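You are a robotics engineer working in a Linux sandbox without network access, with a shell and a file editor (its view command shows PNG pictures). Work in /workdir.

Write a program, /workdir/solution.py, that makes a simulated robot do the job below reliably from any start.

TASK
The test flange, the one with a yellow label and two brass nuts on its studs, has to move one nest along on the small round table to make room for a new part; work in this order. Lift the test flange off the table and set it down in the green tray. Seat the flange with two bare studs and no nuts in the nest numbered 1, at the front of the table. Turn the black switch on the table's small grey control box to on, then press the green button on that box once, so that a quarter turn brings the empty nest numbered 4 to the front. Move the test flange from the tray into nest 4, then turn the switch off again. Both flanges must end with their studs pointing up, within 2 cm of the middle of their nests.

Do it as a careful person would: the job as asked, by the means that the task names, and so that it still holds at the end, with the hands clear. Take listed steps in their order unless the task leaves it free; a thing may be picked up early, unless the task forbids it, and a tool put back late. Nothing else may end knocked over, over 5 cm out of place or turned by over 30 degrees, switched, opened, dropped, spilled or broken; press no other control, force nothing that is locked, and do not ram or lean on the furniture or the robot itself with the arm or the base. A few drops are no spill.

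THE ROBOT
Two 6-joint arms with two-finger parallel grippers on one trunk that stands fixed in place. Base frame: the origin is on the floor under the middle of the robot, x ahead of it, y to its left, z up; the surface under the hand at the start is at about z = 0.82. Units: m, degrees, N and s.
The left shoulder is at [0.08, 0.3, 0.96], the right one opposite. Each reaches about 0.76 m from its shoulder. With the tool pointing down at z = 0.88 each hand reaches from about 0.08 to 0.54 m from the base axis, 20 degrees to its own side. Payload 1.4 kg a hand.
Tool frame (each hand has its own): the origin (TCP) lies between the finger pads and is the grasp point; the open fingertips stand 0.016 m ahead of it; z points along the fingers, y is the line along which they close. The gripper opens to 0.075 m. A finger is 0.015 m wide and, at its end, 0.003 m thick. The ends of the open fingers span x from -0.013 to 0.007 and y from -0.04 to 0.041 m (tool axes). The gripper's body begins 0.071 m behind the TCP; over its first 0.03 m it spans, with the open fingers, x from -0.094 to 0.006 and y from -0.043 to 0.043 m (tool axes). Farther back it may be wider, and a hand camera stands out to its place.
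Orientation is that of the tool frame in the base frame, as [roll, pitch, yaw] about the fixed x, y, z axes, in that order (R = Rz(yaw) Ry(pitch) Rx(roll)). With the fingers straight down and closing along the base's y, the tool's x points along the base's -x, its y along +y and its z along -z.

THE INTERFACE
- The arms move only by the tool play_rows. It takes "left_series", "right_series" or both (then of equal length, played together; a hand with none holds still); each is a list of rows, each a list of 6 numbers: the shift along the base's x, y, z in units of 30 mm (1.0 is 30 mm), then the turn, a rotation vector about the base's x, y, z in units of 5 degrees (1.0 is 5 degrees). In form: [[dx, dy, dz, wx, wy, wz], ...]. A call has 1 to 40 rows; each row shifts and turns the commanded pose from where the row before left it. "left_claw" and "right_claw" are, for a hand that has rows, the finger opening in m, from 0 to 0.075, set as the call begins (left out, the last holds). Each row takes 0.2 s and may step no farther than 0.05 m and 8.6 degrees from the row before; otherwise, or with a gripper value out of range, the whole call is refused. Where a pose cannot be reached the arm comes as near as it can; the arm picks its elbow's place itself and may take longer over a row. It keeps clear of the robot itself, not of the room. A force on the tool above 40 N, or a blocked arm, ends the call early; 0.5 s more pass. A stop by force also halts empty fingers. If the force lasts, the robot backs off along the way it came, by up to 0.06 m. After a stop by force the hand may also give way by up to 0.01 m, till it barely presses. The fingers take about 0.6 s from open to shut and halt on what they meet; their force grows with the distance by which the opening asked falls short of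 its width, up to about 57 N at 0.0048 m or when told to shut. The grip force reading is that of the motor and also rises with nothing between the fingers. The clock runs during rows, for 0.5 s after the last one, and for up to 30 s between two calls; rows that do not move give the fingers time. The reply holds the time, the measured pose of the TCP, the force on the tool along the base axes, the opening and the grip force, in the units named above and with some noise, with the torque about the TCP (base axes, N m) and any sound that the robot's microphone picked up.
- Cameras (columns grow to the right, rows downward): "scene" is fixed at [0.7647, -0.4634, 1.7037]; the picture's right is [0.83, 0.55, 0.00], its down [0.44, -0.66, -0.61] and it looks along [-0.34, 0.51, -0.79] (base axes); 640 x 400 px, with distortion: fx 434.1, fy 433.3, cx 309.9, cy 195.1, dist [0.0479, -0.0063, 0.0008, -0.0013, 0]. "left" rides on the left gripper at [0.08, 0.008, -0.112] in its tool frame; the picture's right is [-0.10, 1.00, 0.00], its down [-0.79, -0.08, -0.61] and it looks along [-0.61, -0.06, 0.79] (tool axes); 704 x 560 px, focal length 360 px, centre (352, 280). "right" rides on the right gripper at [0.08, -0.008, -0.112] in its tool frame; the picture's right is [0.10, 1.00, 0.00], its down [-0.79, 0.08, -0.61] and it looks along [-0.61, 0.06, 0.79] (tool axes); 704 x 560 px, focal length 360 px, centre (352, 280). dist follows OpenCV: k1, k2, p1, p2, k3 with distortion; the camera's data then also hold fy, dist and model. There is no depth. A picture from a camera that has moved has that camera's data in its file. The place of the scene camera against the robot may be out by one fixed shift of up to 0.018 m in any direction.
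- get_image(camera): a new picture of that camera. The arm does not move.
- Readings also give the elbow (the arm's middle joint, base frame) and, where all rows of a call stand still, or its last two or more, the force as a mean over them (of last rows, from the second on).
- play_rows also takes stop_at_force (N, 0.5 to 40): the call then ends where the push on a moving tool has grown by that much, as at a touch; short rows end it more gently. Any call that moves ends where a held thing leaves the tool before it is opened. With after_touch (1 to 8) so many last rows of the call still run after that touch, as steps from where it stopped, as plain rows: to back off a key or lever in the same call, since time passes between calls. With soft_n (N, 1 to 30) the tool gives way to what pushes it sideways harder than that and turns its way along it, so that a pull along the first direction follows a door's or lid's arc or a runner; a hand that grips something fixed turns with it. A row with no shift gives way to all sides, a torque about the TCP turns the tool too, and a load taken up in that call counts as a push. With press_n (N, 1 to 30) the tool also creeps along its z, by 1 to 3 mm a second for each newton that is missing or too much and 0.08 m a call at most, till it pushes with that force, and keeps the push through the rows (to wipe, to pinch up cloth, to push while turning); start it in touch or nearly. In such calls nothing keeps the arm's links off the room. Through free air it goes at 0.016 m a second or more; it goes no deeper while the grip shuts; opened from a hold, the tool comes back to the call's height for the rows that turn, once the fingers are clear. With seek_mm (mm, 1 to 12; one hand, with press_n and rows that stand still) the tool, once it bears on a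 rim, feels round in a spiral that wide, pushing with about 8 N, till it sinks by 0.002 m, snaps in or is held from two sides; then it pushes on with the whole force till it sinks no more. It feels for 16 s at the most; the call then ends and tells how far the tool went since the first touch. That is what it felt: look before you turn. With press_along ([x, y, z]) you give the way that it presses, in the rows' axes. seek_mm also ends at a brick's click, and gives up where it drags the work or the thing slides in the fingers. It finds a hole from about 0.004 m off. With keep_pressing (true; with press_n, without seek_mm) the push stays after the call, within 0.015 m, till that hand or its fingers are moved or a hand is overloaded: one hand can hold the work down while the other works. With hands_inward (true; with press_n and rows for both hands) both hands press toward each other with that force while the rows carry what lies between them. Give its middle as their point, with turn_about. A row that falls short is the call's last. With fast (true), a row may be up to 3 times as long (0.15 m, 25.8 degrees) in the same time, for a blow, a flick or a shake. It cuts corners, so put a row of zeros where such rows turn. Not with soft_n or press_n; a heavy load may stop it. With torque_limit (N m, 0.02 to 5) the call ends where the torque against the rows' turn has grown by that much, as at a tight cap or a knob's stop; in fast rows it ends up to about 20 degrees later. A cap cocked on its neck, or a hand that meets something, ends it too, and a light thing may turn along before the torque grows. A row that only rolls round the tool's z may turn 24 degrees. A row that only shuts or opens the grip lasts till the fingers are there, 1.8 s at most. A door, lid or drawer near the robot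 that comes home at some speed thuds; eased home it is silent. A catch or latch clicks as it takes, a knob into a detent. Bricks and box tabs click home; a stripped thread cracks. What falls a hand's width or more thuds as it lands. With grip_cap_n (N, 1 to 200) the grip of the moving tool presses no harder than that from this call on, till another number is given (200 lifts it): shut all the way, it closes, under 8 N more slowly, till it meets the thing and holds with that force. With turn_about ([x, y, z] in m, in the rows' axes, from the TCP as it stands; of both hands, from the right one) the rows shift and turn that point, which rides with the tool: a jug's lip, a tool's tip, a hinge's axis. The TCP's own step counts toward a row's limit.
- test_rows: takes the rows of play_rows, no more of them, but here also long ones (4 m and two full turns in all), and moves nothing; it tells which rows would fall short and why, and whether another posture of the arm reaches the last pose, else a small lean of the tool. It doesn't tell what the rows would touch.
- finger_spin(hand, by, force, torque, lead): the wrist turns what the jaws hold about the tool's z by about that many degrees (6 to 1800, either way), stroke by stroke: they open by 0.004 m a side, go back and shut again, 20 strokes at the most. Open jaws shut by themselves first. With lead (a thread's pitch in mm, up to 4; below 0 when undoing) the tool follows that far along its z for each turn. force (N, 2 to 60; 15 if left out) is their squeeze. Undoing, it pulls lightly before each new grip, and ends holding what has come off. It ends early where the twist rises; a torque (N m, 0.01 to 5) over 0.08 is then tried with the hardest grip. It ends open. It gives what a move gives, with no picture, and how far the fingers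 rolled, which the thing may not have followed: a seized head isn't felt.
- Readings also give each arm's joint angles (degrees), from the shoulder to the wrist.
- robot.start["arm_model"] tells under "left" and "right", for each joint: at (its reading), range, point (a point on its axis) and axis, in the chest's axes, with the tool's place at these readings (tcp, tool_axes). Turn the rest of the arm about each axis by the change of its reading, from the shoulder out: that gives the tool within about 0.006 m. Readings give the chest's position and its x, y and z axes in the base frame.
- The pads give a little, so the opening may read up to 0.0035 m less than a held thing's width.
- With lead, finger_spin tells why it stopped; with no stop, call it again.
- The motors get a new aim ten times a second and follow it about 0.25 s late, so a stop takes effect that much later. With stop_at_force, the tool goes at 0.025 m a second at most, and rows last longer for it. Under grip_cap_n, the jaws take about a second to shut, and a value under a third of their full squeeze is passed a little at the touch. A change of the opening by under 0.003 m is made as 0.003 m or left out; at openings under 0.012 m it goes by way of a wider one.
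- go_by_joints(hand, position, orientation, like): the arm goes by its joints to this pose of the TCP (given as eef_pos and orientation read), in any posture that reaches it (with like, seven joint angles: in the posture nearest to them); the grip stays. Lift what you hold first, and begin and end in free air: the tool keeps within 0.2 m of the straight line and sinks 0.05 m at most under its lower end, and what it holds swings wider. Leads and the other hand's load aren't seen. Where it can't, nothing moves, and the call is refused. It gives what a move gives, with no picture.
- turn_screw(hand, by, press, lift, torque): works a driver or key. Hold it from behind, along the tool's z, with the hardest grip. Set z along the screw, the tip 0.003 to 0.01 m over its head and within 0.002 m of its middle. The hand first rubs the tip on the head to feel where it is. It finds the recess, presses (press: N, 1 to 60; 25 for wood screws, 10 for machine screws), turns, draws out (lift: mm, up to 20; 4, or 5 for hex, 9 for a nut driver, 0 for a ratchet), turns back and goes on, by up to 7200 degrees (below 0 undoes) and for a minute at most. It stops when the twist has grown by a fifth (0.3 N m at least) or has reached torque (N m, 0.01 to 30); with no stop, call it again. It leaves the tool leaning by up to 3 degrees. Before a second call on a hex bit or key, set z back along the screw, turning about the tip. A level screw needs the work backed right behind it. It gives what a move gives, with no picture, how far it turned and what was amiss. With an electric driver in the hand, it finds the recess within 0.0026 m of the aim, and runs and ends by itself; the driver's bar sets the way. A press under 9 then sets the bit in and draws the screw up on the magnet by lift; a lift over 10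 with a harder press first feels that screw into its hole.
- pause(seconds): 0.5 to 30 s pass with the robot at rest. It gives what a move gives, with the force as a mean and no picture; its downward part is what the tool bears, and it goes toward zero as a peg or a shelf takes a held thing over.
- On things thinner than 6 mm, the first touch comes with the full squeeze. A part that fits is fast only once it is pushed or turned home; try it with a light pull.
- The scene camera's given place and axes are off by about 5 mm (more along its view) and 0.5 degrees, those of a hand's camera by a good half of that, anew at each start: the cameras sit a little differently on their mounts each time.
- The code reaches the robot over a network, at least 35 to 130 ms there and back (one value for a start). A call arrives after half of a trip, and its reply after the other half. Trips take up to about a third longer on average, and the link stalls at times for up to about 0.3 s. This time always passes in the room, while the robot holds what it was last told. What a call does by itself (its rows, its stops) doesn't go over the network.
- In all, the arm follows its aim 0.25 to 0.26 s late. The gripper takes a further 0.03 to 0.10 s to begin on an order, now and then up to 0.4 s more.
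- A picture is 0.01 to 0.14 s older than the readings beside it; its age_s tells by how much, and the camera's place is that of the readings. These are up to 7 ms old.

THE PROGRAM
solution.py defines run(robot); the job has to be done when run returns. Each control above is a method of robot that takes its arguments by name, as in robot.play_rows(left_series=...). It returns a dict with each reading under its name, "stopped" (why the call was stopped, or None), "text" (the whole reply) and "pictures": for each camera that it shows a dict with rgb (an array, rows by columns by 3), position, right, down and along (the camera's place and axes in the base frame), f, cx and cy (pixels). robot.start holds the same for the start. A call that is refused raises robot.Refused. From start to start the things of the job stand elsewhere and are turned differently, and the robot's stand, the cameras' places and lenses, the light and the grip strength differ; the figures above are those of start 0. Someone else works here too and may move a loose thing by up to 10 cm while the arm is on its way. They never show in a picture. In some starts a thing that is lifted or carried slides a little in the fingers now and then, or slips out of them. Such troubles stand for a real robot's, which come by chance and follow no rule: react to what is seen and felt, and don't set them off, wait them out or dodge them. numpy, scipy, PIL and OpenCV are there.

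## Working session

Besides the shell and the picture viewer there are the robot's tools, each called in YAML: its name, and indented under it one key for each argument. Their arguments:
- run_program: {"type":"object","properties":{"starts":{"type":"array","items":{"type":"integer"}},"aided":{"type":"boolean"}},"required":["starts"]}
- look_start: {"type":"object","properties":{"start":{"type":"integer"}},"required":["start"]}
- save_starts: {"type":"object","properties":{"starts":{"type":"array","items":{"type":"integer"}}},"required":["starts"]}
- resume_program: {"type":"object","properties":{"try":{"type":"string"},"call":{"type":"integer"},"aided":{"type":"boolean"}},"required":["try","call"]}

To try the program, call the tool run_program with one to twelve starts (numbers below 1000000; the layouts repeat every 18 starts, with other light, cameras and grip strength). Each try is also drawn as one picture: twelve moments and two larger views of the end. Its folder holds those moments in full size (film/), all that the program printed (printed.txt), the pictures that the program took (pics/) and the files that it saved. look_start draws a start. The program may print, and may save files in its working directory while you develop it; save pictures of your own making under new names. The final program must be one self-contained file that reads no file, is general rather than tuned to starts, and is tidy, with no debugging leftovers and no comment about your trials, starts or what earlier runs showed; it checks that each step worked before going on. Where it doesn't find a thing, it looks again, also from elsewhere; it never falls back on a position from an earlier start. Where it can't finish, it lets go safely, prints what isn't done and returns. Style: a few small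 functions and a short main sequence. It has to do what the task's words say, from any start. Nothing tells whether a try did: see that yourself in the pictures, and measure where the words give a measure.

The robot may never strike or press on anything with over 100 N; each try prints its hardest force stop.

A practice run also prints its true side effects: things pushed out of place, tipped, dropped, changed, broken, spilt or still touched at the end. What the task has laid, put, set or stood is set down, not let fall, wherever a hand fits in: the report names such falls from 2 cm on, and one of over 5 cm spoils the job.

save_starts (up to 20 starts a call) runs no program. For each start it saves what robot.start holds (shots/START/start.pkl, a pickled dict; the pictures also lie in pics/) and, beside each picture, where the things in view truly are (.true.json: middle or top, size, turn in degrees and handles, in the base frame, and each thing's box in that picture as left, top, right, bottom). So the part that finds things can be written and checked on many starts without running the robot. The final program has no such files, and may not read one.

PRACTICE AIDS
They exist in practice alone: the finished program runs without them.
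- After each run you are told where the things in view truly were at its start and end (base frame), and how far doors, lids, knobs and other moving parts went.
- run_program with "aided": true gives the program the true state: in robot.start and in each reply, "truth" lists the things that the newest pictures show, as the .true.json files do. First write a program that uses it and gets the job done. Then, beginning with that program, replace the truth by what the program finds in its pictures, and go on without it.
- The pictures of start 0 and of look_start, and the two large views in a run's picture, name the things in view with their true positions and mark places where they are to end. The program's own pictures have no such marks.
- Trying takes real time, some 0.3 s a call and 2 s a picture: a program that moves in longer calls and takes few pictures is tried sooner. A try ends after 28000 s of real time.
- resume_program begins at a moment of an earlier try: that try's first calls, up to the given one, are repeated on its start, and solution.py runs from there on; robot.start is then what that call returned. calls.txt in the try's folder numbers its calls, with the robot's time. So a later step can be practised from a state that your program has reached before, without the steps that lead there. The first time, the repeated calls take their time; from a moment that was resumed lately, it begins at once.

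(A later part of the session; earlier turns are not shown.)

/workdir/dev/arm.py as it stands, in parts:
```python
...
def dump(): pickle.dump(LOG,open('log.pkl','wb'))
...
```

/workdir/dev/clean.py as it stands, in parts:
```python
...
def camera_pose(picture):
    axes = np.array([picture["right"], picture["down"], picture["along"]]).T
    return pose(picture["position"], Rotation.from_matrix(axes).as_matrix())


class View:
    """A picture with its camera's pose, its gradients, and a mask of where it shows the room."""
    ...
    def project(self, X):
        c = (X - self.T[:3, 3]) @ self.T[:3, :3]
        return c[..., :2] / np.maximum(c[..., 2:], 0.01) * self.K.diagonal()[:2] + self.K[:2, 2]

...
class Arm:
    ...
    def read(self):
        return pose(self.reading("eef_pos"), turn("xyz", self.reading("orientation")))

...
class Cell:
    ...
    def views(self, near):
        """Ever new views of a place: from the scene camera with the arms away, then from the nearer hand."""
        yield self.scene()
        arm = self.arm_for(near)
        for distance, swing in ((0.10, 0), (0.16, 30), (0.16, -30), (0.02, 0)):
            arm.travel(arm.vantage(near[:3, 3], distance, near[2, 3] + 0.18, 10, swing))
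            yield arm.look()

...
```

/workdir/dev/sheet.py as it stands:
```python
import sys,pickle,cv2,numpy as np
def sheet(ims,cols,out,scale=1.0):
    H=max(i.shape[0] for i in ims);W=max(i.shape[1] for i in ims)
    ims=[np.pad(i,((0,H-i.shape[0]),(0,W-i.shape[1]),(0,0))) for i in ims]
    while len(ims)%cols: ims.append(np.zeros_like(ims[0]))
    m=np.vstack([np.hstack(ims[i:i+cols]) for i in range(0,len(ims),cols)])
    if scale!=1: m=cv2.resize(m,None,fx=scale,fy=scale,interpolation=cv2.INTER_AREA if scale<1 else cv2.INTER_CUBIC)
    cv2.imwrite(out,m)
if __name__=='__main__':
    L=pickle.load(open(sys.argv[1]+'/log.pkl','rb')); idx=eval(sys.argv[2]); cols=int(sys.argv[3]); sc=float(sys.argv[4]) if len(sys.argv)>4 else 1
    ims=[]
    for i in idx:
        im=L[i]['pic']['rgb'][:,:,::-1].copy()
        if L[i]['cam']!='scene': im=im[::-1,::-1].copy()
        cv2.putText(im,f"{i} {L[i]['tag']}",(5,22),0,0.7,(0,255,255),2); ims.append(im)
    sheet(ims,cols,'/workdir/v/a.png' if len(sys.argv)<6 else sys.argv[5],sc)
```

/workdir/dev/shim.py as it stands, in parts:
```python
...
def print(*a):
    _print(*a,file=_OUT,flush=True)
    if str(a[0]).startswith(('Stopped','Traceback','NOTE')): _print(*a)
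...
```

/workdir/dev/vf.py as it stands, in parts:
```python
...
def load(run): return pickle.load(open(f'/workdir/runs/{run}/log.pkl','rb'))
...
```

run_program:
  starts: [46]
  aided: true

```text
start 46: the program ran to its end; ended at 60 s after 41 calls; force stops 0; side effects: none; picture: runs/012_start46/film.png
truly, at the start (base frame, m): studded test flange middle [0.637, 0.019, 0.905], turned -90.0 degrees; green tray top [0.403, 0.136, 0.823], turned 125.0 degrees; bare studded flange middle [0.445, -0.115, 0.837], turned -90.0 degrees; round table nest one top [0.637, 0.025, 0.888], turned -90.0 degrees; round table power switch middle [0.581, -0.198, 0.872], turned to 0.0 degrees (shut 0.0, open 90.0); round table index button middle [0.581, -0.259, 0.865], slid to -0.0 (shut 0.0, open 0.004); round table nest four top [0.765, 0.153, 0.888], turned -180.0 degrees; green tray middle [0.403, 0.136, 0.84], turned 125.0 degrees; stud middle [0.649, -0.389, 0.841], turned 88.0 degrees; steel cup middle [0.66, -0.38, 0.845], turned -90.0 degrees; brass nut middle [0.637, 0.065, 0.898], turned -90.0 degrees; stud middle [0.705, -0.466, 0.827], turned 120.0 degrees; brass nut middle [0.637, -0.027, 0.898], turned -90.0 degrees; stud middle [0.691, -0.528, 0.827], turned -25.0 degrees; scale power button middle [0.786, -0.372, 0.861], slid to -0.0 (shut 0.0, open 0.004); stud middle [0.74, -0.518, 0.827], turned -170.0 degrees
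truly, at the end (base frame, m): studded test flange middle [0.409, 0.136, 0.841], turned -86.0 degrees; green tray top [0.403, 0.136, 0.823], turned 125.0 degrees; bare studded flange middle [0.445, -0.115, 0.837], turned -90.0 degrees; round table nest one top [0.637, 0.025, 0.888], turned -90.0 degrees; round table power switch middle [0.581, -0.198, 0.872], turned to 0.0 degrees (shut 0.0, open 90.0); round table index button middle [0.581, -0.259, 0.865], slid to -0.0 (shut 0.0, open 0.004); round table nest four top [0.765, 0.153, 0.888], turned -180.0 degrees; brass nut middle [0.405, 0.182, 0.834], turned -78.0 degrees; green tray middle [0.403, 0.136, 0.84], turned 125.0 degrees; brass nut middle [0.412, 0.09, 0.834], turned -86.0 degrees; stud middle [0.649, -0.389, 0.841], turned 88.0 degrees; steel cup middle [0.66, -0.38, 0.845], turned -90.0 degrees; stud middle [0.705, -0.466, 0.827], turned 120.0 degrees; stud middle [0.691, -0.528, 0.827], turned -25.0 degrees
truly, parts that move: round table power switch turns from 0 (shut) to 90 (open) degrees: 0 at the start, 0 to 0 on the way, 0 at the end; round table index button slides from 0 (shut) to 4 (open) mm: -0 at the start, -0 to -0 on the way, -0 at the end; scale power button slides from 0 (shut) to 4 (open) mm: -0 at the start, -0 to -0 on the way, -0 at the end; scale tare button slides from 0 (shut) to 4 (open) mm: -0 at the start, -0 to -0 on the way, -0 at the end; small round table turns from 0 (shut) to 360 (open) degrees: 0 at the start, 0 to 0 on the way, 0 at the end
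Stopped: the bare flange lies out of the hand's reach. Not done: bare flange into nest 1, switch on, quarter turn, test flange into nest 4, switch off, last check of both flanges.
```

```bash
cd /workdir/dev; cut -c1-220 ../runs/012_start46/log.txt; cat vf.py; cat devlib.py
```

```text
#1 l t=2 move<travel<park to=[ 330  330 1020] h=-0 l=25 err=[ 0.  -2.4 -1.3] [0.2 0.4 0.2] op=74.9   
#2 r t=5 move<travel<park to=[ 330 -330 1020] h=-0 l=25 err=[-0.6 -2.2  1.1] [-0.3  0.4 -0.1] op=74.9   
#3 picture scene find_table<survey<<module>
     table_model@3 span=250 [751.5  27.3 887.2] yaw 0.1 tilt [ 0.  -0.3] moved=[ 1. 27. -1.] q=[0.68 0.68 0.68] shown=0.97
#4 l t=8 move<travel<sight_table to=[ 435  150 1020] h=-22 l=30 err=[-5.2  0.3 -2.2] [-0.2  0.4  0. ] op=74.9   
#6 picture left sight_table<find_table<survey
     table_model@6 span=55 [765.2  16.1 891.9] yaw -1.4 tilt [-0.8  0. ] moved=[15. -7.  4.] q=[0.67 0.66 0.66] shown=0.77
     errors left [-0.  -0.4  0.2  1.  -0.4 -1.4] [ 0.2 -0.2 -0.5] [-0. -0. -0.]
#7 r t=13 move<travel<sight_table to=[ 443 -121 1020] h=25 l=30 err=[-0.4 -1.6  1.5] [ 0.3  0.  -0.5] op=74.9   
#9 picture right sight_table<find_table<survey
     table_model@9 span=55 [768.8  25.2 893.3] yaw 0.2 tilt [-1.6  0.8] moved=[18.  2.  5.] q=[0.6 0.6 0.6] shown=0.78
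     errors right [ 0.  -0.5  0.1  1.4 -1.1  0.8] [ 0.1  0.  -0.7] [-0.  0.  0.]
     errors left [-0.1 -0.7  0.5  1.  -0.4 -1.4] [ 0.6 -0.4 -0.7] [-0. -0. -0.]
     errors right [-0.1 -0.2 -0.2  1.4 -1.1  0.7] [-0.3 -0.2 -0.7] [-0.  0.  0.]
     tray_model@3 span=70 [396.2 138.  819.1] yaw 125.3 tilt [-0.1 -0. ] moved=[ 6. -1. -1.] q=[0.74 0.74 0.74] shown=1.00
     box_model@3 span=250 [ 576.1 -195.5  859.8] yaw 1.4 tilt [ 0.  -0.1] moved=[-24.   5.  -0.] q=[0.59 0.58 0.58] shown=1.00
     test@6 span=100 [740.6 -29.1 820.1] yaw 83.6 tilt [ 0.1 -0.2] moved=[109. -55.   0.] q=[0.36 0.36 0.35] shown=1.00
     test@6 span=100 [631.6  19.7 888.4] yaw 90.9 tilt [ 0.5 -0.2] moved=[-0. -6.  0.] q=[0.66 0.65 0.65] shown=1.00
     bare@3 span=220 [607.3 -47.7 820.2] yaw 86.7 tilt [0.  0.1] moved=[168. -74.   0.] q=[0.46 0.46 0.45] shown=1.00
     bare@3 span=220 [631.7  22.1 888. ] yaw 89.7 tilt [ 0.  -0.3] moved=[192.  -4.   0.] q=[0.6  0.59 0.59] shown=1.00
#10 r t=24 move<travel<park to=[ 330 -330 1020] h=-0 l=25 err=[ 2.3 -0.4  1.2] [-0.2 -0.4 -0.5] op=74.9   
#11 l t=27 move<travel<pick_up to=[621  70 976] h=-19 l=43 err=[0.7 0.5 6.5] [-0.5 -0.7  0. ] op=40.0   
#13 picture left look_for<pick_up<transfer
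     table_model@13 span=12 [760.4  24.1 892.7] yaw 0.2 tilt [-0.   0.3] moved=[ 1. -2.  5.] q=[0.61] shown=0.94
     errors left [ 0.2  0.2 -0.4  1.1 -0.3 -1.1] [ 3.2 -0.8 -2.8] [-0.1 -0.2  0. ]
     test@13 span=15 [629.9  20.  888.2] yaw 90.0 tilt [0.5 0.3] moved=[-2.  0. -0.] q=[0.79 0.79 0.79] shown=1.00
#14 l t=29 move<travel<pick_up to=[626  68 960] h=-19 l=44 err=[-1.2  1.8  2.7] [ 0.2  0.1 -0. ] op=40.0   
#15 l t=30 move<descend<pick_up to=[628  67 926] h=-19 l=44 err=[ 2.7 -0.2  4.9] [ 0.  -0.3  0.1] op=40.0   
#16 l t=31 settle<descend<pick_up to=[628  67 920] h=-19 l=44 err=[-1.2  1.2 -8.2] [0.4 1.  0.2] op=40.0   
#17 l t=32 settle<descend<pick_up to=[628  67 920] h=-19 l=44 err=[-1.  -0.2 -7. ] [ 0.1  0.6 -0. ] op=40.0   
#18 l t=33 settle<descend<pick_up to=[628  67 920] h=-19 l=44 err=[ 0.4 -0.5 -1.2] [-0.2 -0.2  0.1] op=40.0   
#19 l t=34 fingers<take_stud<pick_up to=[628  67 920] h=-19 l=44 err=[-0.5 -0.1 -1.2] [-0.1  0.  -0.2] op=15.4   
#20 l t=35 fingers<take_stud<pick_up to=[628  67 920] h=-19 l=44 err=[ 0.  -0.2 -0.4] [-0.2 -0.2 -0. ] op=40.6   
#21 l t=36 settle<take_stud<pick_up to=[628  67 923] h=-19 l=44 err=[-0.9  0.6 -4. ] [0.1 0.1 0.1] op=40.6   
#22 l t=37 settle<take_stud<pick_up to=[628  67 923] h=-19 l=44 err=[-0.   0.4  4.6] [-0.1 -0.2  0. ] op=40.6   
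#23 l t=38 settle<take_stud<pick_up to=[628  67 923] h=-19 l=44 err=[ 0.3 -0.5  6.7] [-0.3 -0.3 -0.2] op=40.6   
#24 l t=38 settle<take_stud<pick_up to=[628  67 923] h=-19 l=44 err=[ 0.1 -1.1  6.7] [-0.2 -0.4 -0.2] op=40.6   
#25 l t=39 settle<take_stud<pick_up to=[628  67 923] h=-19 l=44 err=[-1.5 -0.3 -7.8] [ 0.1  0.2 -0.2] op=40.6   
#26 l t=40 settle<take_stud<pick_up to=[628  67 923] h=-19 l=44 err=[ 1.7 -0.   5.1] [-0.3 -0.7  0. ] op=40.6   
#27 l t=41 fingers<take_stud<pick_up to=[628  67 923] h=-19 l=44 err=[1.5 0.3 5.9] [-0.1 -0.6  0.1] op=8.3   
#28 l t=43 move<pick_up<transfer to=[623  69 968] h=-19 l=44 err=[0.6 0.5 4.7] [-0.1 -0.3  0. ] op=8.3   
#29 l t=46 move<travel<carry to=[400 185 950] h=-24 l=45 err=[ 0.4 -1.7 -1.6] [0.3 1.  0.3] op=8.3   
#31 picture left set_in_tray<transfer<<module>
     tray_model@31 span=15 [397.8 137.9 820.3] yaw 124.9 tilt [ 0.2 -0. ] moved=[ 2. -0.  1.] q=[0.68 0.68 0.67] shown=0.61
#32 l t=49 move<travel<carry to=[393 184 919] h=-14 l=45 err=[0.4 0.7 2.1] [-0.1  0.3 -0.1] op=8.3   
#33 l t=50 move<set_in_tray<transfer to=[393 184 876] h=-14 l=45 err=[ 0.8 -1.   2.5] [-0.1  0.2  0. ] op=8.3   
#34 l t=51 move<ease_down<set_in_tray to=[393 184 864] h=-14 l=45 err=[ 2.4 -1.5  2.8] [-0.1  0.2  0. ] op=8.3   
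#35 l t=52 move<ease_down<set_in_tray to=[393 184 852] h=-14 l=45 err=[ 8.5 -3.9 10.6] [-0.8 -2.1 -0. ] op=8.3   
#36 l t=53 move<ease_down<set_in_tray to=[393 184 863] h=-14 l=45 err=[ 5.9 -2.6  0.6] [-0.5 -1.2  0. ] op=8.3   
#37 l t=55 fingers<let_go<transfer to=[393 184 863] h=-14 l=45 err=[ 1.2 -0.3 -2.2] [0.  0.2 0.1] op=40.3   
#38 l t=56 move<let_go<transfer to=[393 184 933] h=-14 l=45 err=[-0.6  2.3 -4.6] [0.1 0.5 0.2] op=40.3   
#40 picture left look_for<transfer<<module>
     tray_model@40 span=15 [397.8 136.6 819.4] yaw 124.8 tilt [ 0.6 -0.2] moved=[-0. -1. -1.] q=[0.92 0.89 0.88] shown=0.56
     test@40 span=15 [403.2 137.9 823.9] yaw 94.5 tilt [0.6 0.1] moved=[-1.  3.  1.] q=[0.76 0.76 0.75] shown=1.00
#41 l t=60 move<travel<park to=[ 330  330 1020] h=-0 l=25 err=[ 0.3  0.4 -2.2] [ 0.1 -0.2  0. ] op=74.9   
Stopped: the bare flange lies out of the hand's reach. Not done: bare flange into nest 1, switch on, quarter turn, test flange into nest 4, switch off, last check of both flanges.
# usage: vf.py run "idx list" cols scale [nocrop] -> overlays of the best fit of each flange search
exec(open('/workdir/dev/clean.py').read()); exec(open('/workdir/dev/devlib.py').read())
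MODELS=dict(test=partial(flange_model,nuts=True),bare=partial(flange_model,nuts=False),table_model=table_model,tray_model=tray_model,box_model=box_model)
def load(run): return pickle.load(open(f'/workdir/runs/{run}/log.pkl','rb'))
def pic_of(L,idx,shape):
    P=L[idx][2]['pictures']; return next(p for p in P.values() if p['rgb'].shape==shape)
def view_of(L,f):
    _,idx,name,T,free,guess,span,fits,shape=f
    v=View(pic_of(L,idx,shape),T); v.free=np.unpackbits(free)[:shape[0]*shape[1]].reshape(shape[:2]); return v
if __name__=='__main__':
    L,F=load(sys.argv[1]); idx=eval(sys.argv[2]); cols=int(sys.argv[3]); sc=float(sys.argv[4]); mode=sys.argv[5] if len(sys.argv)>5 else ''
    ims=[]
    for i in idx:
        fs=[f for f in F if f[0]=='fit' and f[1]==i]
        fl=[f for f in fs if f[2] in('test','bare')] or fs
        f=fl[0]; v=view_of(L,f); flip=f[8][0]>400
        im=draw(v,[(MODELS[f[2]],f[7][0][0])],scale=sc,crop='full' not in mode,flip=flip,margin=40)
        cv2.putText(im,f"{i} {f[2]} {f[7][0][1]:.2f}",(5,18),0,0.6,(0,255,255),2); ims.append(im)
    sheet(ims,cols,'/workdir/v/a.png')
import pickle,os,json,time,sys
np.set_printoptions(suppress=True,linewidth=220)
from sheet import sheet
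def draw(view,items,scale=2,crop=None,flip=True,margin=25):
    im=cv2.resize(np.uint8((np.exp(view.colour)-20).clip(0,255))[:,:,::-1],None,fx=scale,fy=scale,interpolation=cv2.INTER_CUBIC); allp=[]
    for model,T in items:
        E=placed(T,model(view.eye(T))); uv,n,off,w,seen=view.match(E,1)
        for u,nn,ww,s in zip(uv,n,w,seen):
            if not s: continue
            c=(u+.5)*scale-.5; t=np.array([nn[1],-nn[0]])*2.0
            cv2.line(im,tuple(np.int32((c-t)*16)),tuple(np.int32((c+t)*16)),(0,255,0) if ww>.4 else (0,0,255),1,cv2.LINE_AA,4); allp.append(c)
    if crop and allp:
        a=np.maximum(np.min(allp,0)-margin,0).astype(int); b=(np.max(allp,0)+margin).astype(int); im=im[a[1]:b[1],a[0]:b[0]]
    return im[::-1,::-1].copy() if flip else im
def show(T): return f"{(T[:3,3]*1000).round(1)} yaw {yaw_of(T):.1f} tilt {np.degrees(T[:2,2]).round(1)}"
def truths(i):
    T={}
    for c in ('scene','left','right'):
        for t in json.load(open(f'/workdir/shots/{i}/pics/000_{c}.true.json'))['things']: T.setdefault(t['name']+('_top' if 'top' in t else ''),t)
    return T
def start(i): return pickle.load(open(f'/workdir/shots/{i}/start.pkl','rb'))
```

View /workdir/runs/011_start46/pics/003_scene.png

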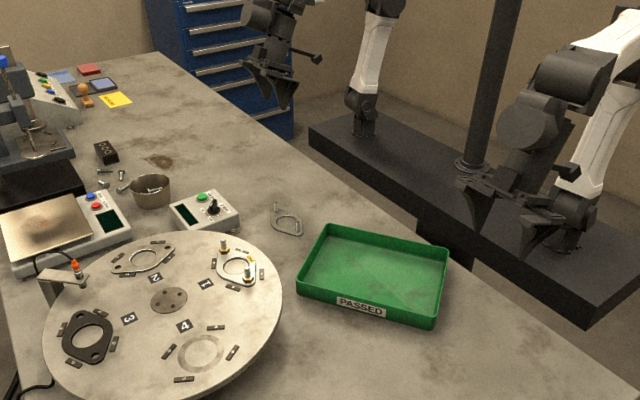

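```bash
cd /workdir/runs; for s in 19 22 30; do echo == $s; grep -n "NOTE" 010_start$s/log.txt | cut -c1-200; done; awk '/NOTE #27/,/no pick/' 010_start22/log.txt | cut -c1-190 | head -50
```

```text
== 19
37:NOTE #23 test f=0.56 from=[591.  86. 919.] at=[589.  79. 837.] yaw=-102.0 tilt=0 tray=59 table=45
71:NOTE #47 test f=0.4 from=[537. 113. 923.] at=[559.  85. 837.] yaw=-120.0 tilt=0 tray=35 table=75
101:NOTE no pick
114:NOTE #75 bare f=0.8 from=[642.  -6. 937.] at=[563. -32. 836.] yaw=-51.0 tilt=138 tray=126 table=71
== 22
43:NOTE #27 test f=0.52 from=[541. 170. 917.] at=[538. 166. 837.] yaw=-70.0 tilt=0 tray=86 table=75
85:NOTE no pick
99:NOTE #65 bare f=0.46 from=[514. -52. 933.] at=[517. -55. 837.] yaw=-90.0 tilt=0 tray=303 table=68
115:NOTE #79 bare f=0.82 from=[592.  -2. 934.] at=[458. -12. 836.] yaw=-124.0 tilt=138 tray=252 table=116
== 30
42:NOTE #28 test f=0.16 from=[456. 142. 920.] at=[448. 139. 841.] yaw=-89.0 tilt=0 tray=-94 table=195
58:NOTE #41 test f=0.26 from=[494. 130. 924.] at=[488. 126. 841.] yaw=-92.0 tilt=0 tray=-66 table=153
76:NOTE #55 test f=0.65 from=[588.  88. 925.] at=[603. 108. 837.] yaw=-109.0 tilt=0 tray=26 table=38
118:NOTE no pick
132:NOTE #93 bare f=0.74 from=[625.   2. 936.] at=[612. -26. 837.] yaw=-88.0 tilt=0 tray=141 table=22
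147:NOTE #106 bare f=0.24 from=[522. -46. 928.] at=[520. -54. 837.] yaw=-79.0 tilt=0 tray=97 table=118
162:NOTE #119 bare f=0.69 from=[616.  -3. 934.] at=[560. -49. 836.] yaw=-55.0 tilt=138 tray=119 table=78
NOTE #27 test f=0.52 from=[541. 170. 917.] at=[538. 166. 837.] yaw=-70.0 tilt=0 tray=86 table=75
#28 picture scene <module>
     tray_model@28 span=15 [440.7 336.  816. ] yaw 8.8 tilt [-0.6  0.4] moved=[-3.  1. -2.] q=[0.81 0.81 0.81] shown=1.00
#29 l t=54 move<travel<pick_up to=[551 123 906] h=-9 l=50 err=[ 1.8 -0.   6.6] [-0.3 -0.5  0. ] op=40.0   
#31 picture left look_for<pick_up<<module>
     test@31 span=15 [534.9 165.5 820.7] yaw -68.7 tilt [ 0.6 -0. ] moved=[-3. -1.  1.] q=[0.68 0.67 0.67] shown=0.37
     test@31 span=160 [684.8  59.2 819.4] yaw 70.2 tilt [ 0.1 -0.2] moved=[ 147. -107.   -1.] q=[0.2  0.18 0.18] shown=1.00
     test@31 span=160 [575.3  88.6 887.6] yaw 61.1 tilt [0.9 1. ] moved=[ 37. -77.  -0.] q=[0.27 0.24 0.23] shown=0.94
#32 l t=62 move<travel<park to=[ 330  330 1020] h=-0 l=25 err=[ 1.2  0.6 -4.3] [0.5 0.6 0. ] op=75.0   
#33 picture scene views<find<look_for
     test@33 span=160 [537.4 167.  820. ] yaw 108.7 tilt [-0.1 -0. ] moved=[-1.  1.  0.] q=[0.36 0.35 0.35] shown=1.00
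     test@33 span=160 [621.3 152.7 887.8] yaw 118.4 tilt [-0.1  0. ] moved=[ 83. -13.  -0.] q=[0.28 0.2  0.2 ] shown=1.00
#34 l t=67 move<travel<views to=[ 442  193 1000] h=-16 l=10 err=[-0.7  1.2  0.8] [ 0.  -0.7  0.1] op=75.0   
#36 picture left views<find<look_for
     test@36 span=160 [533.4 165.2 818.7] yaw 110.3 tilt [ 0.9 -0. ] moved=[-5. -1. -1.] q=[0.76 0.76 0.76] shown=1.00
     test@36 span=160 [486.5 192.6 887.3] yaw 110.2 tilt [-0.1  0. ] moved=[-52.  27.  -1.] q=[0.21 0.19 0.19] shown=1.00
#37 l t=74 move<travel<pick_up to=[547 123 905] h=-9 l=49 err=[0.6 0.9 6.7] [-0.1 -0.8 -0.2] op=40.0   
#39 picture left look_for<pick_up<<module>
     test@39 span=15 [534.9 165.7 821. ] yaw 111.0 tilt [0.9 0.1] moved=[1. 0. 2.] q=[0.65 0.65 0.64] shown=0.44
     test@39 span=160 [683.6  61.5 820.9] yaw 62.5 tilt [-0.   0.3] moved=[ 150. -104.    1.] q=[0.21 0.21 0.2 ] shown=1.00
     test@39 span=160 [567.   76.4 888.2] yaw 72.5 tilt [1.3 0.3] moved=[ 34. -89.   0.] q=[0.3  0.29 0.27] shown=0.95
#40 l t=82 move<travel<park to=[ 330  330 1020] h=-0 l=25 err=[2.3 0.2 0.2] [ 0.3 -0.5  0. ] op=75.0   
#41 picture scene views<find<look_for
     test@41 span=160 [537.5 167.2 820. ] yaw 108.9 tilt [-0.1 -0. ] moved=[4. 2. 0.] q=[0.35 0.35 0.35] shown=1.00
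     test@41 span=160 [618.9 149.9 887.9] yaw 109.7 tilt [ 0.1 -0.2] moved=[ 85. -15.  -0.] q=[0.3  0.29 0.22] shown=1.00
#42 l t=87 move<travel<views to=[437 193 999] h=-16 l=10 err=[-0.4  2.3  0.6] [ 0.1 -0.9  0.1] op=75.0   
#44 picture left views<find<look_for
     test@44 span=160 [533.4 165.  818.9] yaw 110.2 tilt [ 0.9 -0.1] moved=[ 0. -0. -1.] q=[0.76 0.76 0.76] shown=1.00
     test@44 span=160 [484.8 192.8 887.5] yaw 111.4 tilt [-0.  0.] moved=[-49.  28.  -1.] q=[0.19 0.19 0.18] shown=1.00
#45 l t=94 move<travel<pick_up to=[547 122 905] h=-9 l=49 err=[0.4 0.2 7.9] [-0.2 -0.6  0. ] op=40.0   
#47 picture left look_for<pick_up<<module>
     test@47 span=15 [535.2 166.  820.9] yaw 111.0 tilt [1.  0.1] moved=[2. 1. 2.] q=[0.67 0.67 0.66] shown=0.44
     test@47 span=160 [684.9  56.6 819.7] yaw 97.2 tilt [-0.1  0.3] moved=[ 152. -108.   -0.] q=[0.2  0.19 0.19] shown=1.00
     test@47 span=160 [572.8  76.3 887.7] yaw 72.1 tilt [0.9 0.2] moved=[ 39. -89.  -0.] q=[0.25 0.24 0.24] shown=0.95
#48 l t=102 move<travel<park to=[ 330  330 1020] h=-0 l=25 err=[0.1 1.7 0.2] [ 0.5 -0.   0.2] op=75.0   
#49 picture scene views<find<look_for
     test@49 span=160 [537.3 167.1 820. ] yaw 108.6 tilt [-0.1 -0. ] moved=[ 4.  2. -0.] q=[0.35 0.35 0.35] shown=1.00
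     test@49 span=160 [619.1 149.9 888. ] yaw 110.1 tilt [ 0.2 -0.2] moved=[ 86. -15.  -0.] q=[0.31 0.28 0.21] shown=1.00
#50 l t=107 move<travel<views to=[437 192 999] h=-16 l=10 err=[-1.2  0.7  2.4] [ 0.2 -0.8  0.2] op=75.0   
#52 picture left views<find<look_for
     test@52 span=160 [533.5 165.1 818.3] yaw 109.9 tilt [0.7 0.2] moved=[ 0.  0. -2.] q=[0.77 0.77 0.77] shown=1.00
     test@52 span=160 [493.6 182.1 887.4] yaw 131.1 tilt [ 0.1 -0. ] moved=[-40.  17.  -1.] q=[0.18 0.17 0.17] shown=1.00
NOTE no pick
```

```bash
cd /workdir/dev; python3 vf.py 010_start22 "[39]" 1 1 full; awk '/NOTE #47/,/no pick/' ../runs/010_start19/log.txt | grep -E "span=15 |pick_up to" | cut -c1-170 | head; awk '/NOTE #55/,/no pick/' ../runs/010_start30/log.txt | grep -E "span=15 |pick_up to" | cut -c1-170 | head
```

```text
     tray_model@48 span=15 [457.6 168.  821.9] yaw 39.4 tilt [-0.3  0.5] moved=[ 1. -1.  1.] q=[0.76 0.76] shown=1.00
#49 l t=100 move<travel<pick_up to=[533  49 905] h=-51 l=58 err=[3.  0.4 7.4] [-0.3 -0.5  0.4] op=39.7   
     test@51 span=15 [570.   77.9 819.6] yaw -127.1 tilt [ 1.8 -4.8] moved=[11. -7. -0.] q=[0.28 0.27 0.27] shown=0.57
#54 l t=115 move<travel<pick_up to=[536  47 905] h=-51 l=58 err=[4.6 2.  6.6] [-0.3 -0.4  0.6] op=39.7   
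     test@56 span=15 [562.5  85.1 821.1] yaw 59.0 tilt [ 1.  -2.7] moved=[2. 2. 1.] q=[0.35 0.33 0.28] shown=0.46
#59 l t=131 move<travel<pick_up to=[536  47 905] h=-51 l=58 err=[3.5 1.9 5.5] [-0.1 -0.4  0.6] op=39.7   
     test@61 span=15 [568.2  80.  821.5] yaw 54.7 tilt [ 1.4 -6.6] moved=[ 7. -3.  1.] q=[0.25 0.25 0.24] shown=0.59
     tray_model@56 span=15 [422.4 168.  821.8] yaw 133.0 tilt [-0.6  0.7] moved=[-5.  3.  2.] q=[0.88 0.88 0.88] shown=1.00
#57 l t=100 move<travel<pick_up to=[585  67 905] h=-40 l=58 err=[1.3 1.2 7.3] [-0.1 -0.4  0.9] op=40.0   
     test@59 span=15 [610.3 111.2 822.9] yaw -111.8 tilt [-0.8 -2.1] moved=[7. 3. 3.] q=[0.26 0.22 0.17] shown=0.62
#65 l t=122 move<travel<pick_up to=[584  72 905] h=-40 l=57 err=[ 1.2 -0.7  5.6] [-0.1  0.   0.4] op=40.0   
     test@67 span=15 [609.  111.8 824.7] yaw 72.8 tilt [3.2 0.6] moved=[ 8. -1.  5.] q=[0.24 0.23 0.22] shown=0.68
#73 l t=144 move<travel<pick_up to=[583  71 905] h=-40 l=57 err=[ 1.8 -0.4  4.4] [-0.3 -0.1  0.6] op=40.0   
     test@75 span=15 [609.9 111.7 825.4] yaw 71.2 tilt [-0.1 -0.2] moved=[ 9. -0.  6.] q=[0.22 0.2  0.19] shown=0.73
```

View /workdir/v/a.png

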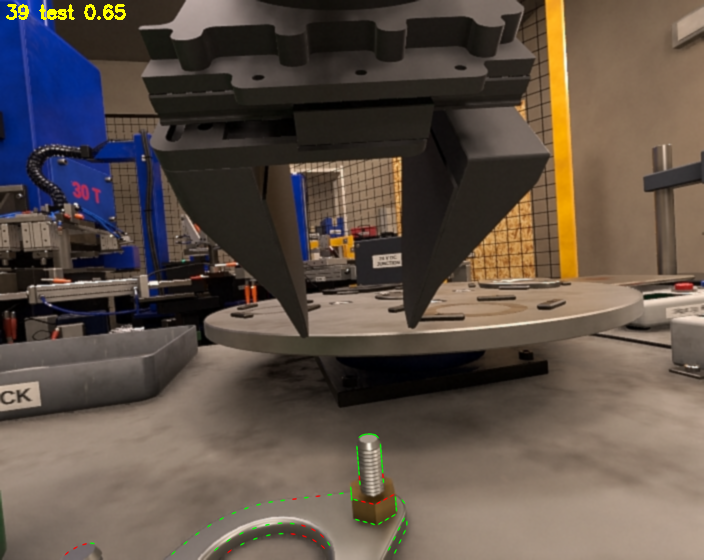

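```bash
cd /workdir/dev; cat > dd.py <<'E'
# dataset of tipped flanges
exec(open('/workdir/dev/clean.py').read()); exec(open('/workdir/dev/devlib.py').read())
import glob
NAMES={'test flange':'studded test flange','bare flange':'bare studded flange'}
def cases():
    out=[]
    for d in sorted(glob.glob('/workdir/runs/010_start*')):
        L,F=pickle.load(open(d+'/log.pkl','rb')); cell=[f for f in F if f[0]=='cell'][0]
        for name in NAMES:
            vs=[f for f in F if f[0]=='view' and f[2]==name]
            if not vs: continue
            k=max(i for i in range(vs[0][1]) if L[i][0]=='get_image' and L[i][1]['camera']=='scene')
            tr=[t for t in L[k][2]['truth'] if t['name']==NAMES[name]][0]
            p=L[k][2]['pictures']['scene']; views=[('scene',p,cell[4]@camera_pose(p),None,tr)]
            for f in vs:
                cam=L[f[1]][1]['camera']; p=L[f[1]][2]['pictures'][cam]
                t2=[t for t in L[f[1]][2]['truth'] if t['name']==NAMES[name]]
                views.append((cam,p,f[3],f[4],t2[0] if t2 else tr))
            other=[t for i in range(k+1) if isinstance(L[i][2],dict) for t in L[i][2].get('truth',[]) if t['name'] in NAMES.values() and t['name']!=NAMES[name]][-1]
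            out.append(dict(run=d[-2:],name=name,truth=tr,views=views,table=vs[0][5],tray=vs[0][6],box=vs[0][7],other=other,errors=cell[5],start={k:v for k,v in L[0][2].items()}))
    return out
def mkview(v):
    cam,p,T,free,_=v; w=View(p,T)
    if free is not None: w.free=np.unpackbits(free)[:w.free.size].reshape(w.free.shape)
    return w
if __name__=='__main__':
    C=cases(); pickle.dump(C,open('/workdir/dev/tipped.pkl','wb'))
    for i,c in enumerate(C): print(i,c['run'],c['name'],len(c['views']),c['truth'])
    ims=[]
    for i in (0,1,4):
        c=C[i]
        for v in c['views'][:5]:
            w=mkview(v); u=w.project(np.array(c['truth']['centre'])).astype(int); r=40 if v[0]=='scene' else 120
            im=np.pad(np.uint8((np.exp(w.colour)-20).clip(0,255))[:,:,::-1],((r,r),(r,r),(0,0)))[max(0,u[1]):u[1]+2*r,max(0,u[0]):u[0]+2*r]
            im=cv2.resize(im,(320,320),interpolation=cv2.INTER_CUBIC); ims.append(im if v[0]=='scene' else im[::-1,::-1].copy())
    sheet(ims,5,'/workdir/v/a.png')
E
python3 dd.py | cut -c1-260
```

```text
0 18 test flange 9 {'name': 'studded test flange', 'centre': [0.381, 0.2, 0.84], 'size': [0.118, 0.071, 0.034], 'yaw': -136.0, 'tilt': 138, 'foot_top_z': [0.803, 0.876]}
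1 19 bare flange 9 {'name': 'bare studded flange', 'centre': [0.563, -0.032, 0.836], 'size': [0.118, 0.071, 0.034], 'yaw': -51.0, 'tilt': 138, 'foot_top_z': [0.799, 0.872]}
2 20 test flange 9 {'name': 'studded test flange', 'centre': [0.577, 0.124, 0.836], 'size': [0.118, 0.071, 0.034], 'yaw': -93.0, 'tilt': 138, 'foot_top_z': [0.799, 0.872]}
3 20 bare flange 9 {'name': 'bare studded flange', 'centre': [0.484, -0.028, 0.836], 'size': [0.118, 0.071, 0.034], 'yaw': -95.0, 'tilt': 138, 'foot_top_z': [0.799, 0.872]}
4 21 test flange 9 {'name': 'studded test flange', 'centre': [0.471, 0.116, 0.84], 'size': [0.118, 0.071, 0.034], 'yaw': 177.0, 'tilt': 138, 'foot_top_z': [0.803, 0.876]}
5 22 bare flange 9 {'name': 'bare studded flange', 'centre': [0.458, -0.012, 0.836], 'size': [0.118, 0.071, 0.034], 'yaw': -124.0, 'tilt': 138, 'foot_top_z': [0.799, 0.872]}
6 23 test flange 9 {'name': 'studded test flange', 'centre': [0.569, 0.094, 0.856], 'size': [0.118, 0.071, 0.034], 'yaw': -78.0, 'tilt': 42, 'foot_top_z': [0.807, 0.906]}
7 23 bare flange 9 {'name': 'bare studded flange', 'centre': [0.534, -0.029, 0.836], 'size': [0.118, 0.071, 0.034], 'yaw': -99.0, 'tilt': 138, 'foot_top_z': [0.799, 0.872]}
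8 24 test flange 9 {'name': 'studded test flange', 'centre': [0.511, 0.097, 0.836], 'size': [0.118, 0.071, 0.034], 'yaw': -112.0, 'tilt': 138, 'foot_top_z': [0.799, 0.872]}
9 24 bare flange 9 {'name': 'bare studded flange', 'centre': [0.493, -0.044, 0.836], 'size': [0.118, 0.071, 0.034], 'yaw': -54.0, 'tilt': 138, 'foot_top_z': [0.799, 0.872]}
10 25 test flange 9 {'name': 'studded test flange', 'centre': [0.455, 0.045, 0.836], 'size': [0.118, 0.071, 0.034], 'yaw': -114.0, 'tilt': 138, 'foot_top_z': [0.799, 0.872]}
11 25 bare flange 9 {'name': 'bare studded flange', 'centre': [0.455, -0.008, 0.836], 'size': [0.118, 0.071, 0.034], 'yaw': -103.0, 'tilt': 138, 'foot_top_z': [0.799, 0.872]}
12 26 test flange 9 {'name': 'studded test flange', 'centre': [0.426, 0.039, 0.836], 'size': [0.118, 0.071, 0.034], 'yaw': -120.0, 'tilt': 138, 'foot_top_z': [0.799, 0.872]}
13 26 bare flange 9 {'name': 'bare studded flange', 'centre': [0.496, -0.009, 0.836], 'size': [0.118, 0.071, 0.034], 'yaw': -82.0, 'tilt': 138, 'foot_top_z': [0.799, 0.872]}
14 27 test flange 9 {'name': 'studded test flange', 'centre': [0.628, 0.109, 0.836], 'size': [0.118, 0.071, 0.034], 'yaw': -114.0, 'tilt': 138, 'foot_top_z': [0.799, 0.872]}
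15 27 bare flange 9 {'name': 'bare studded flange', 'centre': [0.601, -0.02, 0.86], 'size': [0.118, 0.071, 0.034], 'yaw': -90.0, 'tilt': 71, 'foot_top_z': [0.815, 0.905]}
16 28 test flange 9 {'name': 'studded test flange', 'centre': [0.438, 0.116, 0.84], 'size': [0.118, 0.071, 0.034], 'yaw': -119.0, 'tilt': 138, 'foot_top_z': [0.803, 0.876]}
17 30 bare flange 9 {'name': 'bare studded flange', 'centre': [0.56, -0.049, 0.836], 'size': [0.118, 0.071, 0.034], 'yaw': -55.0, 'tilt': 138, 'foot_top_z': [0.799, 0.872]}
```

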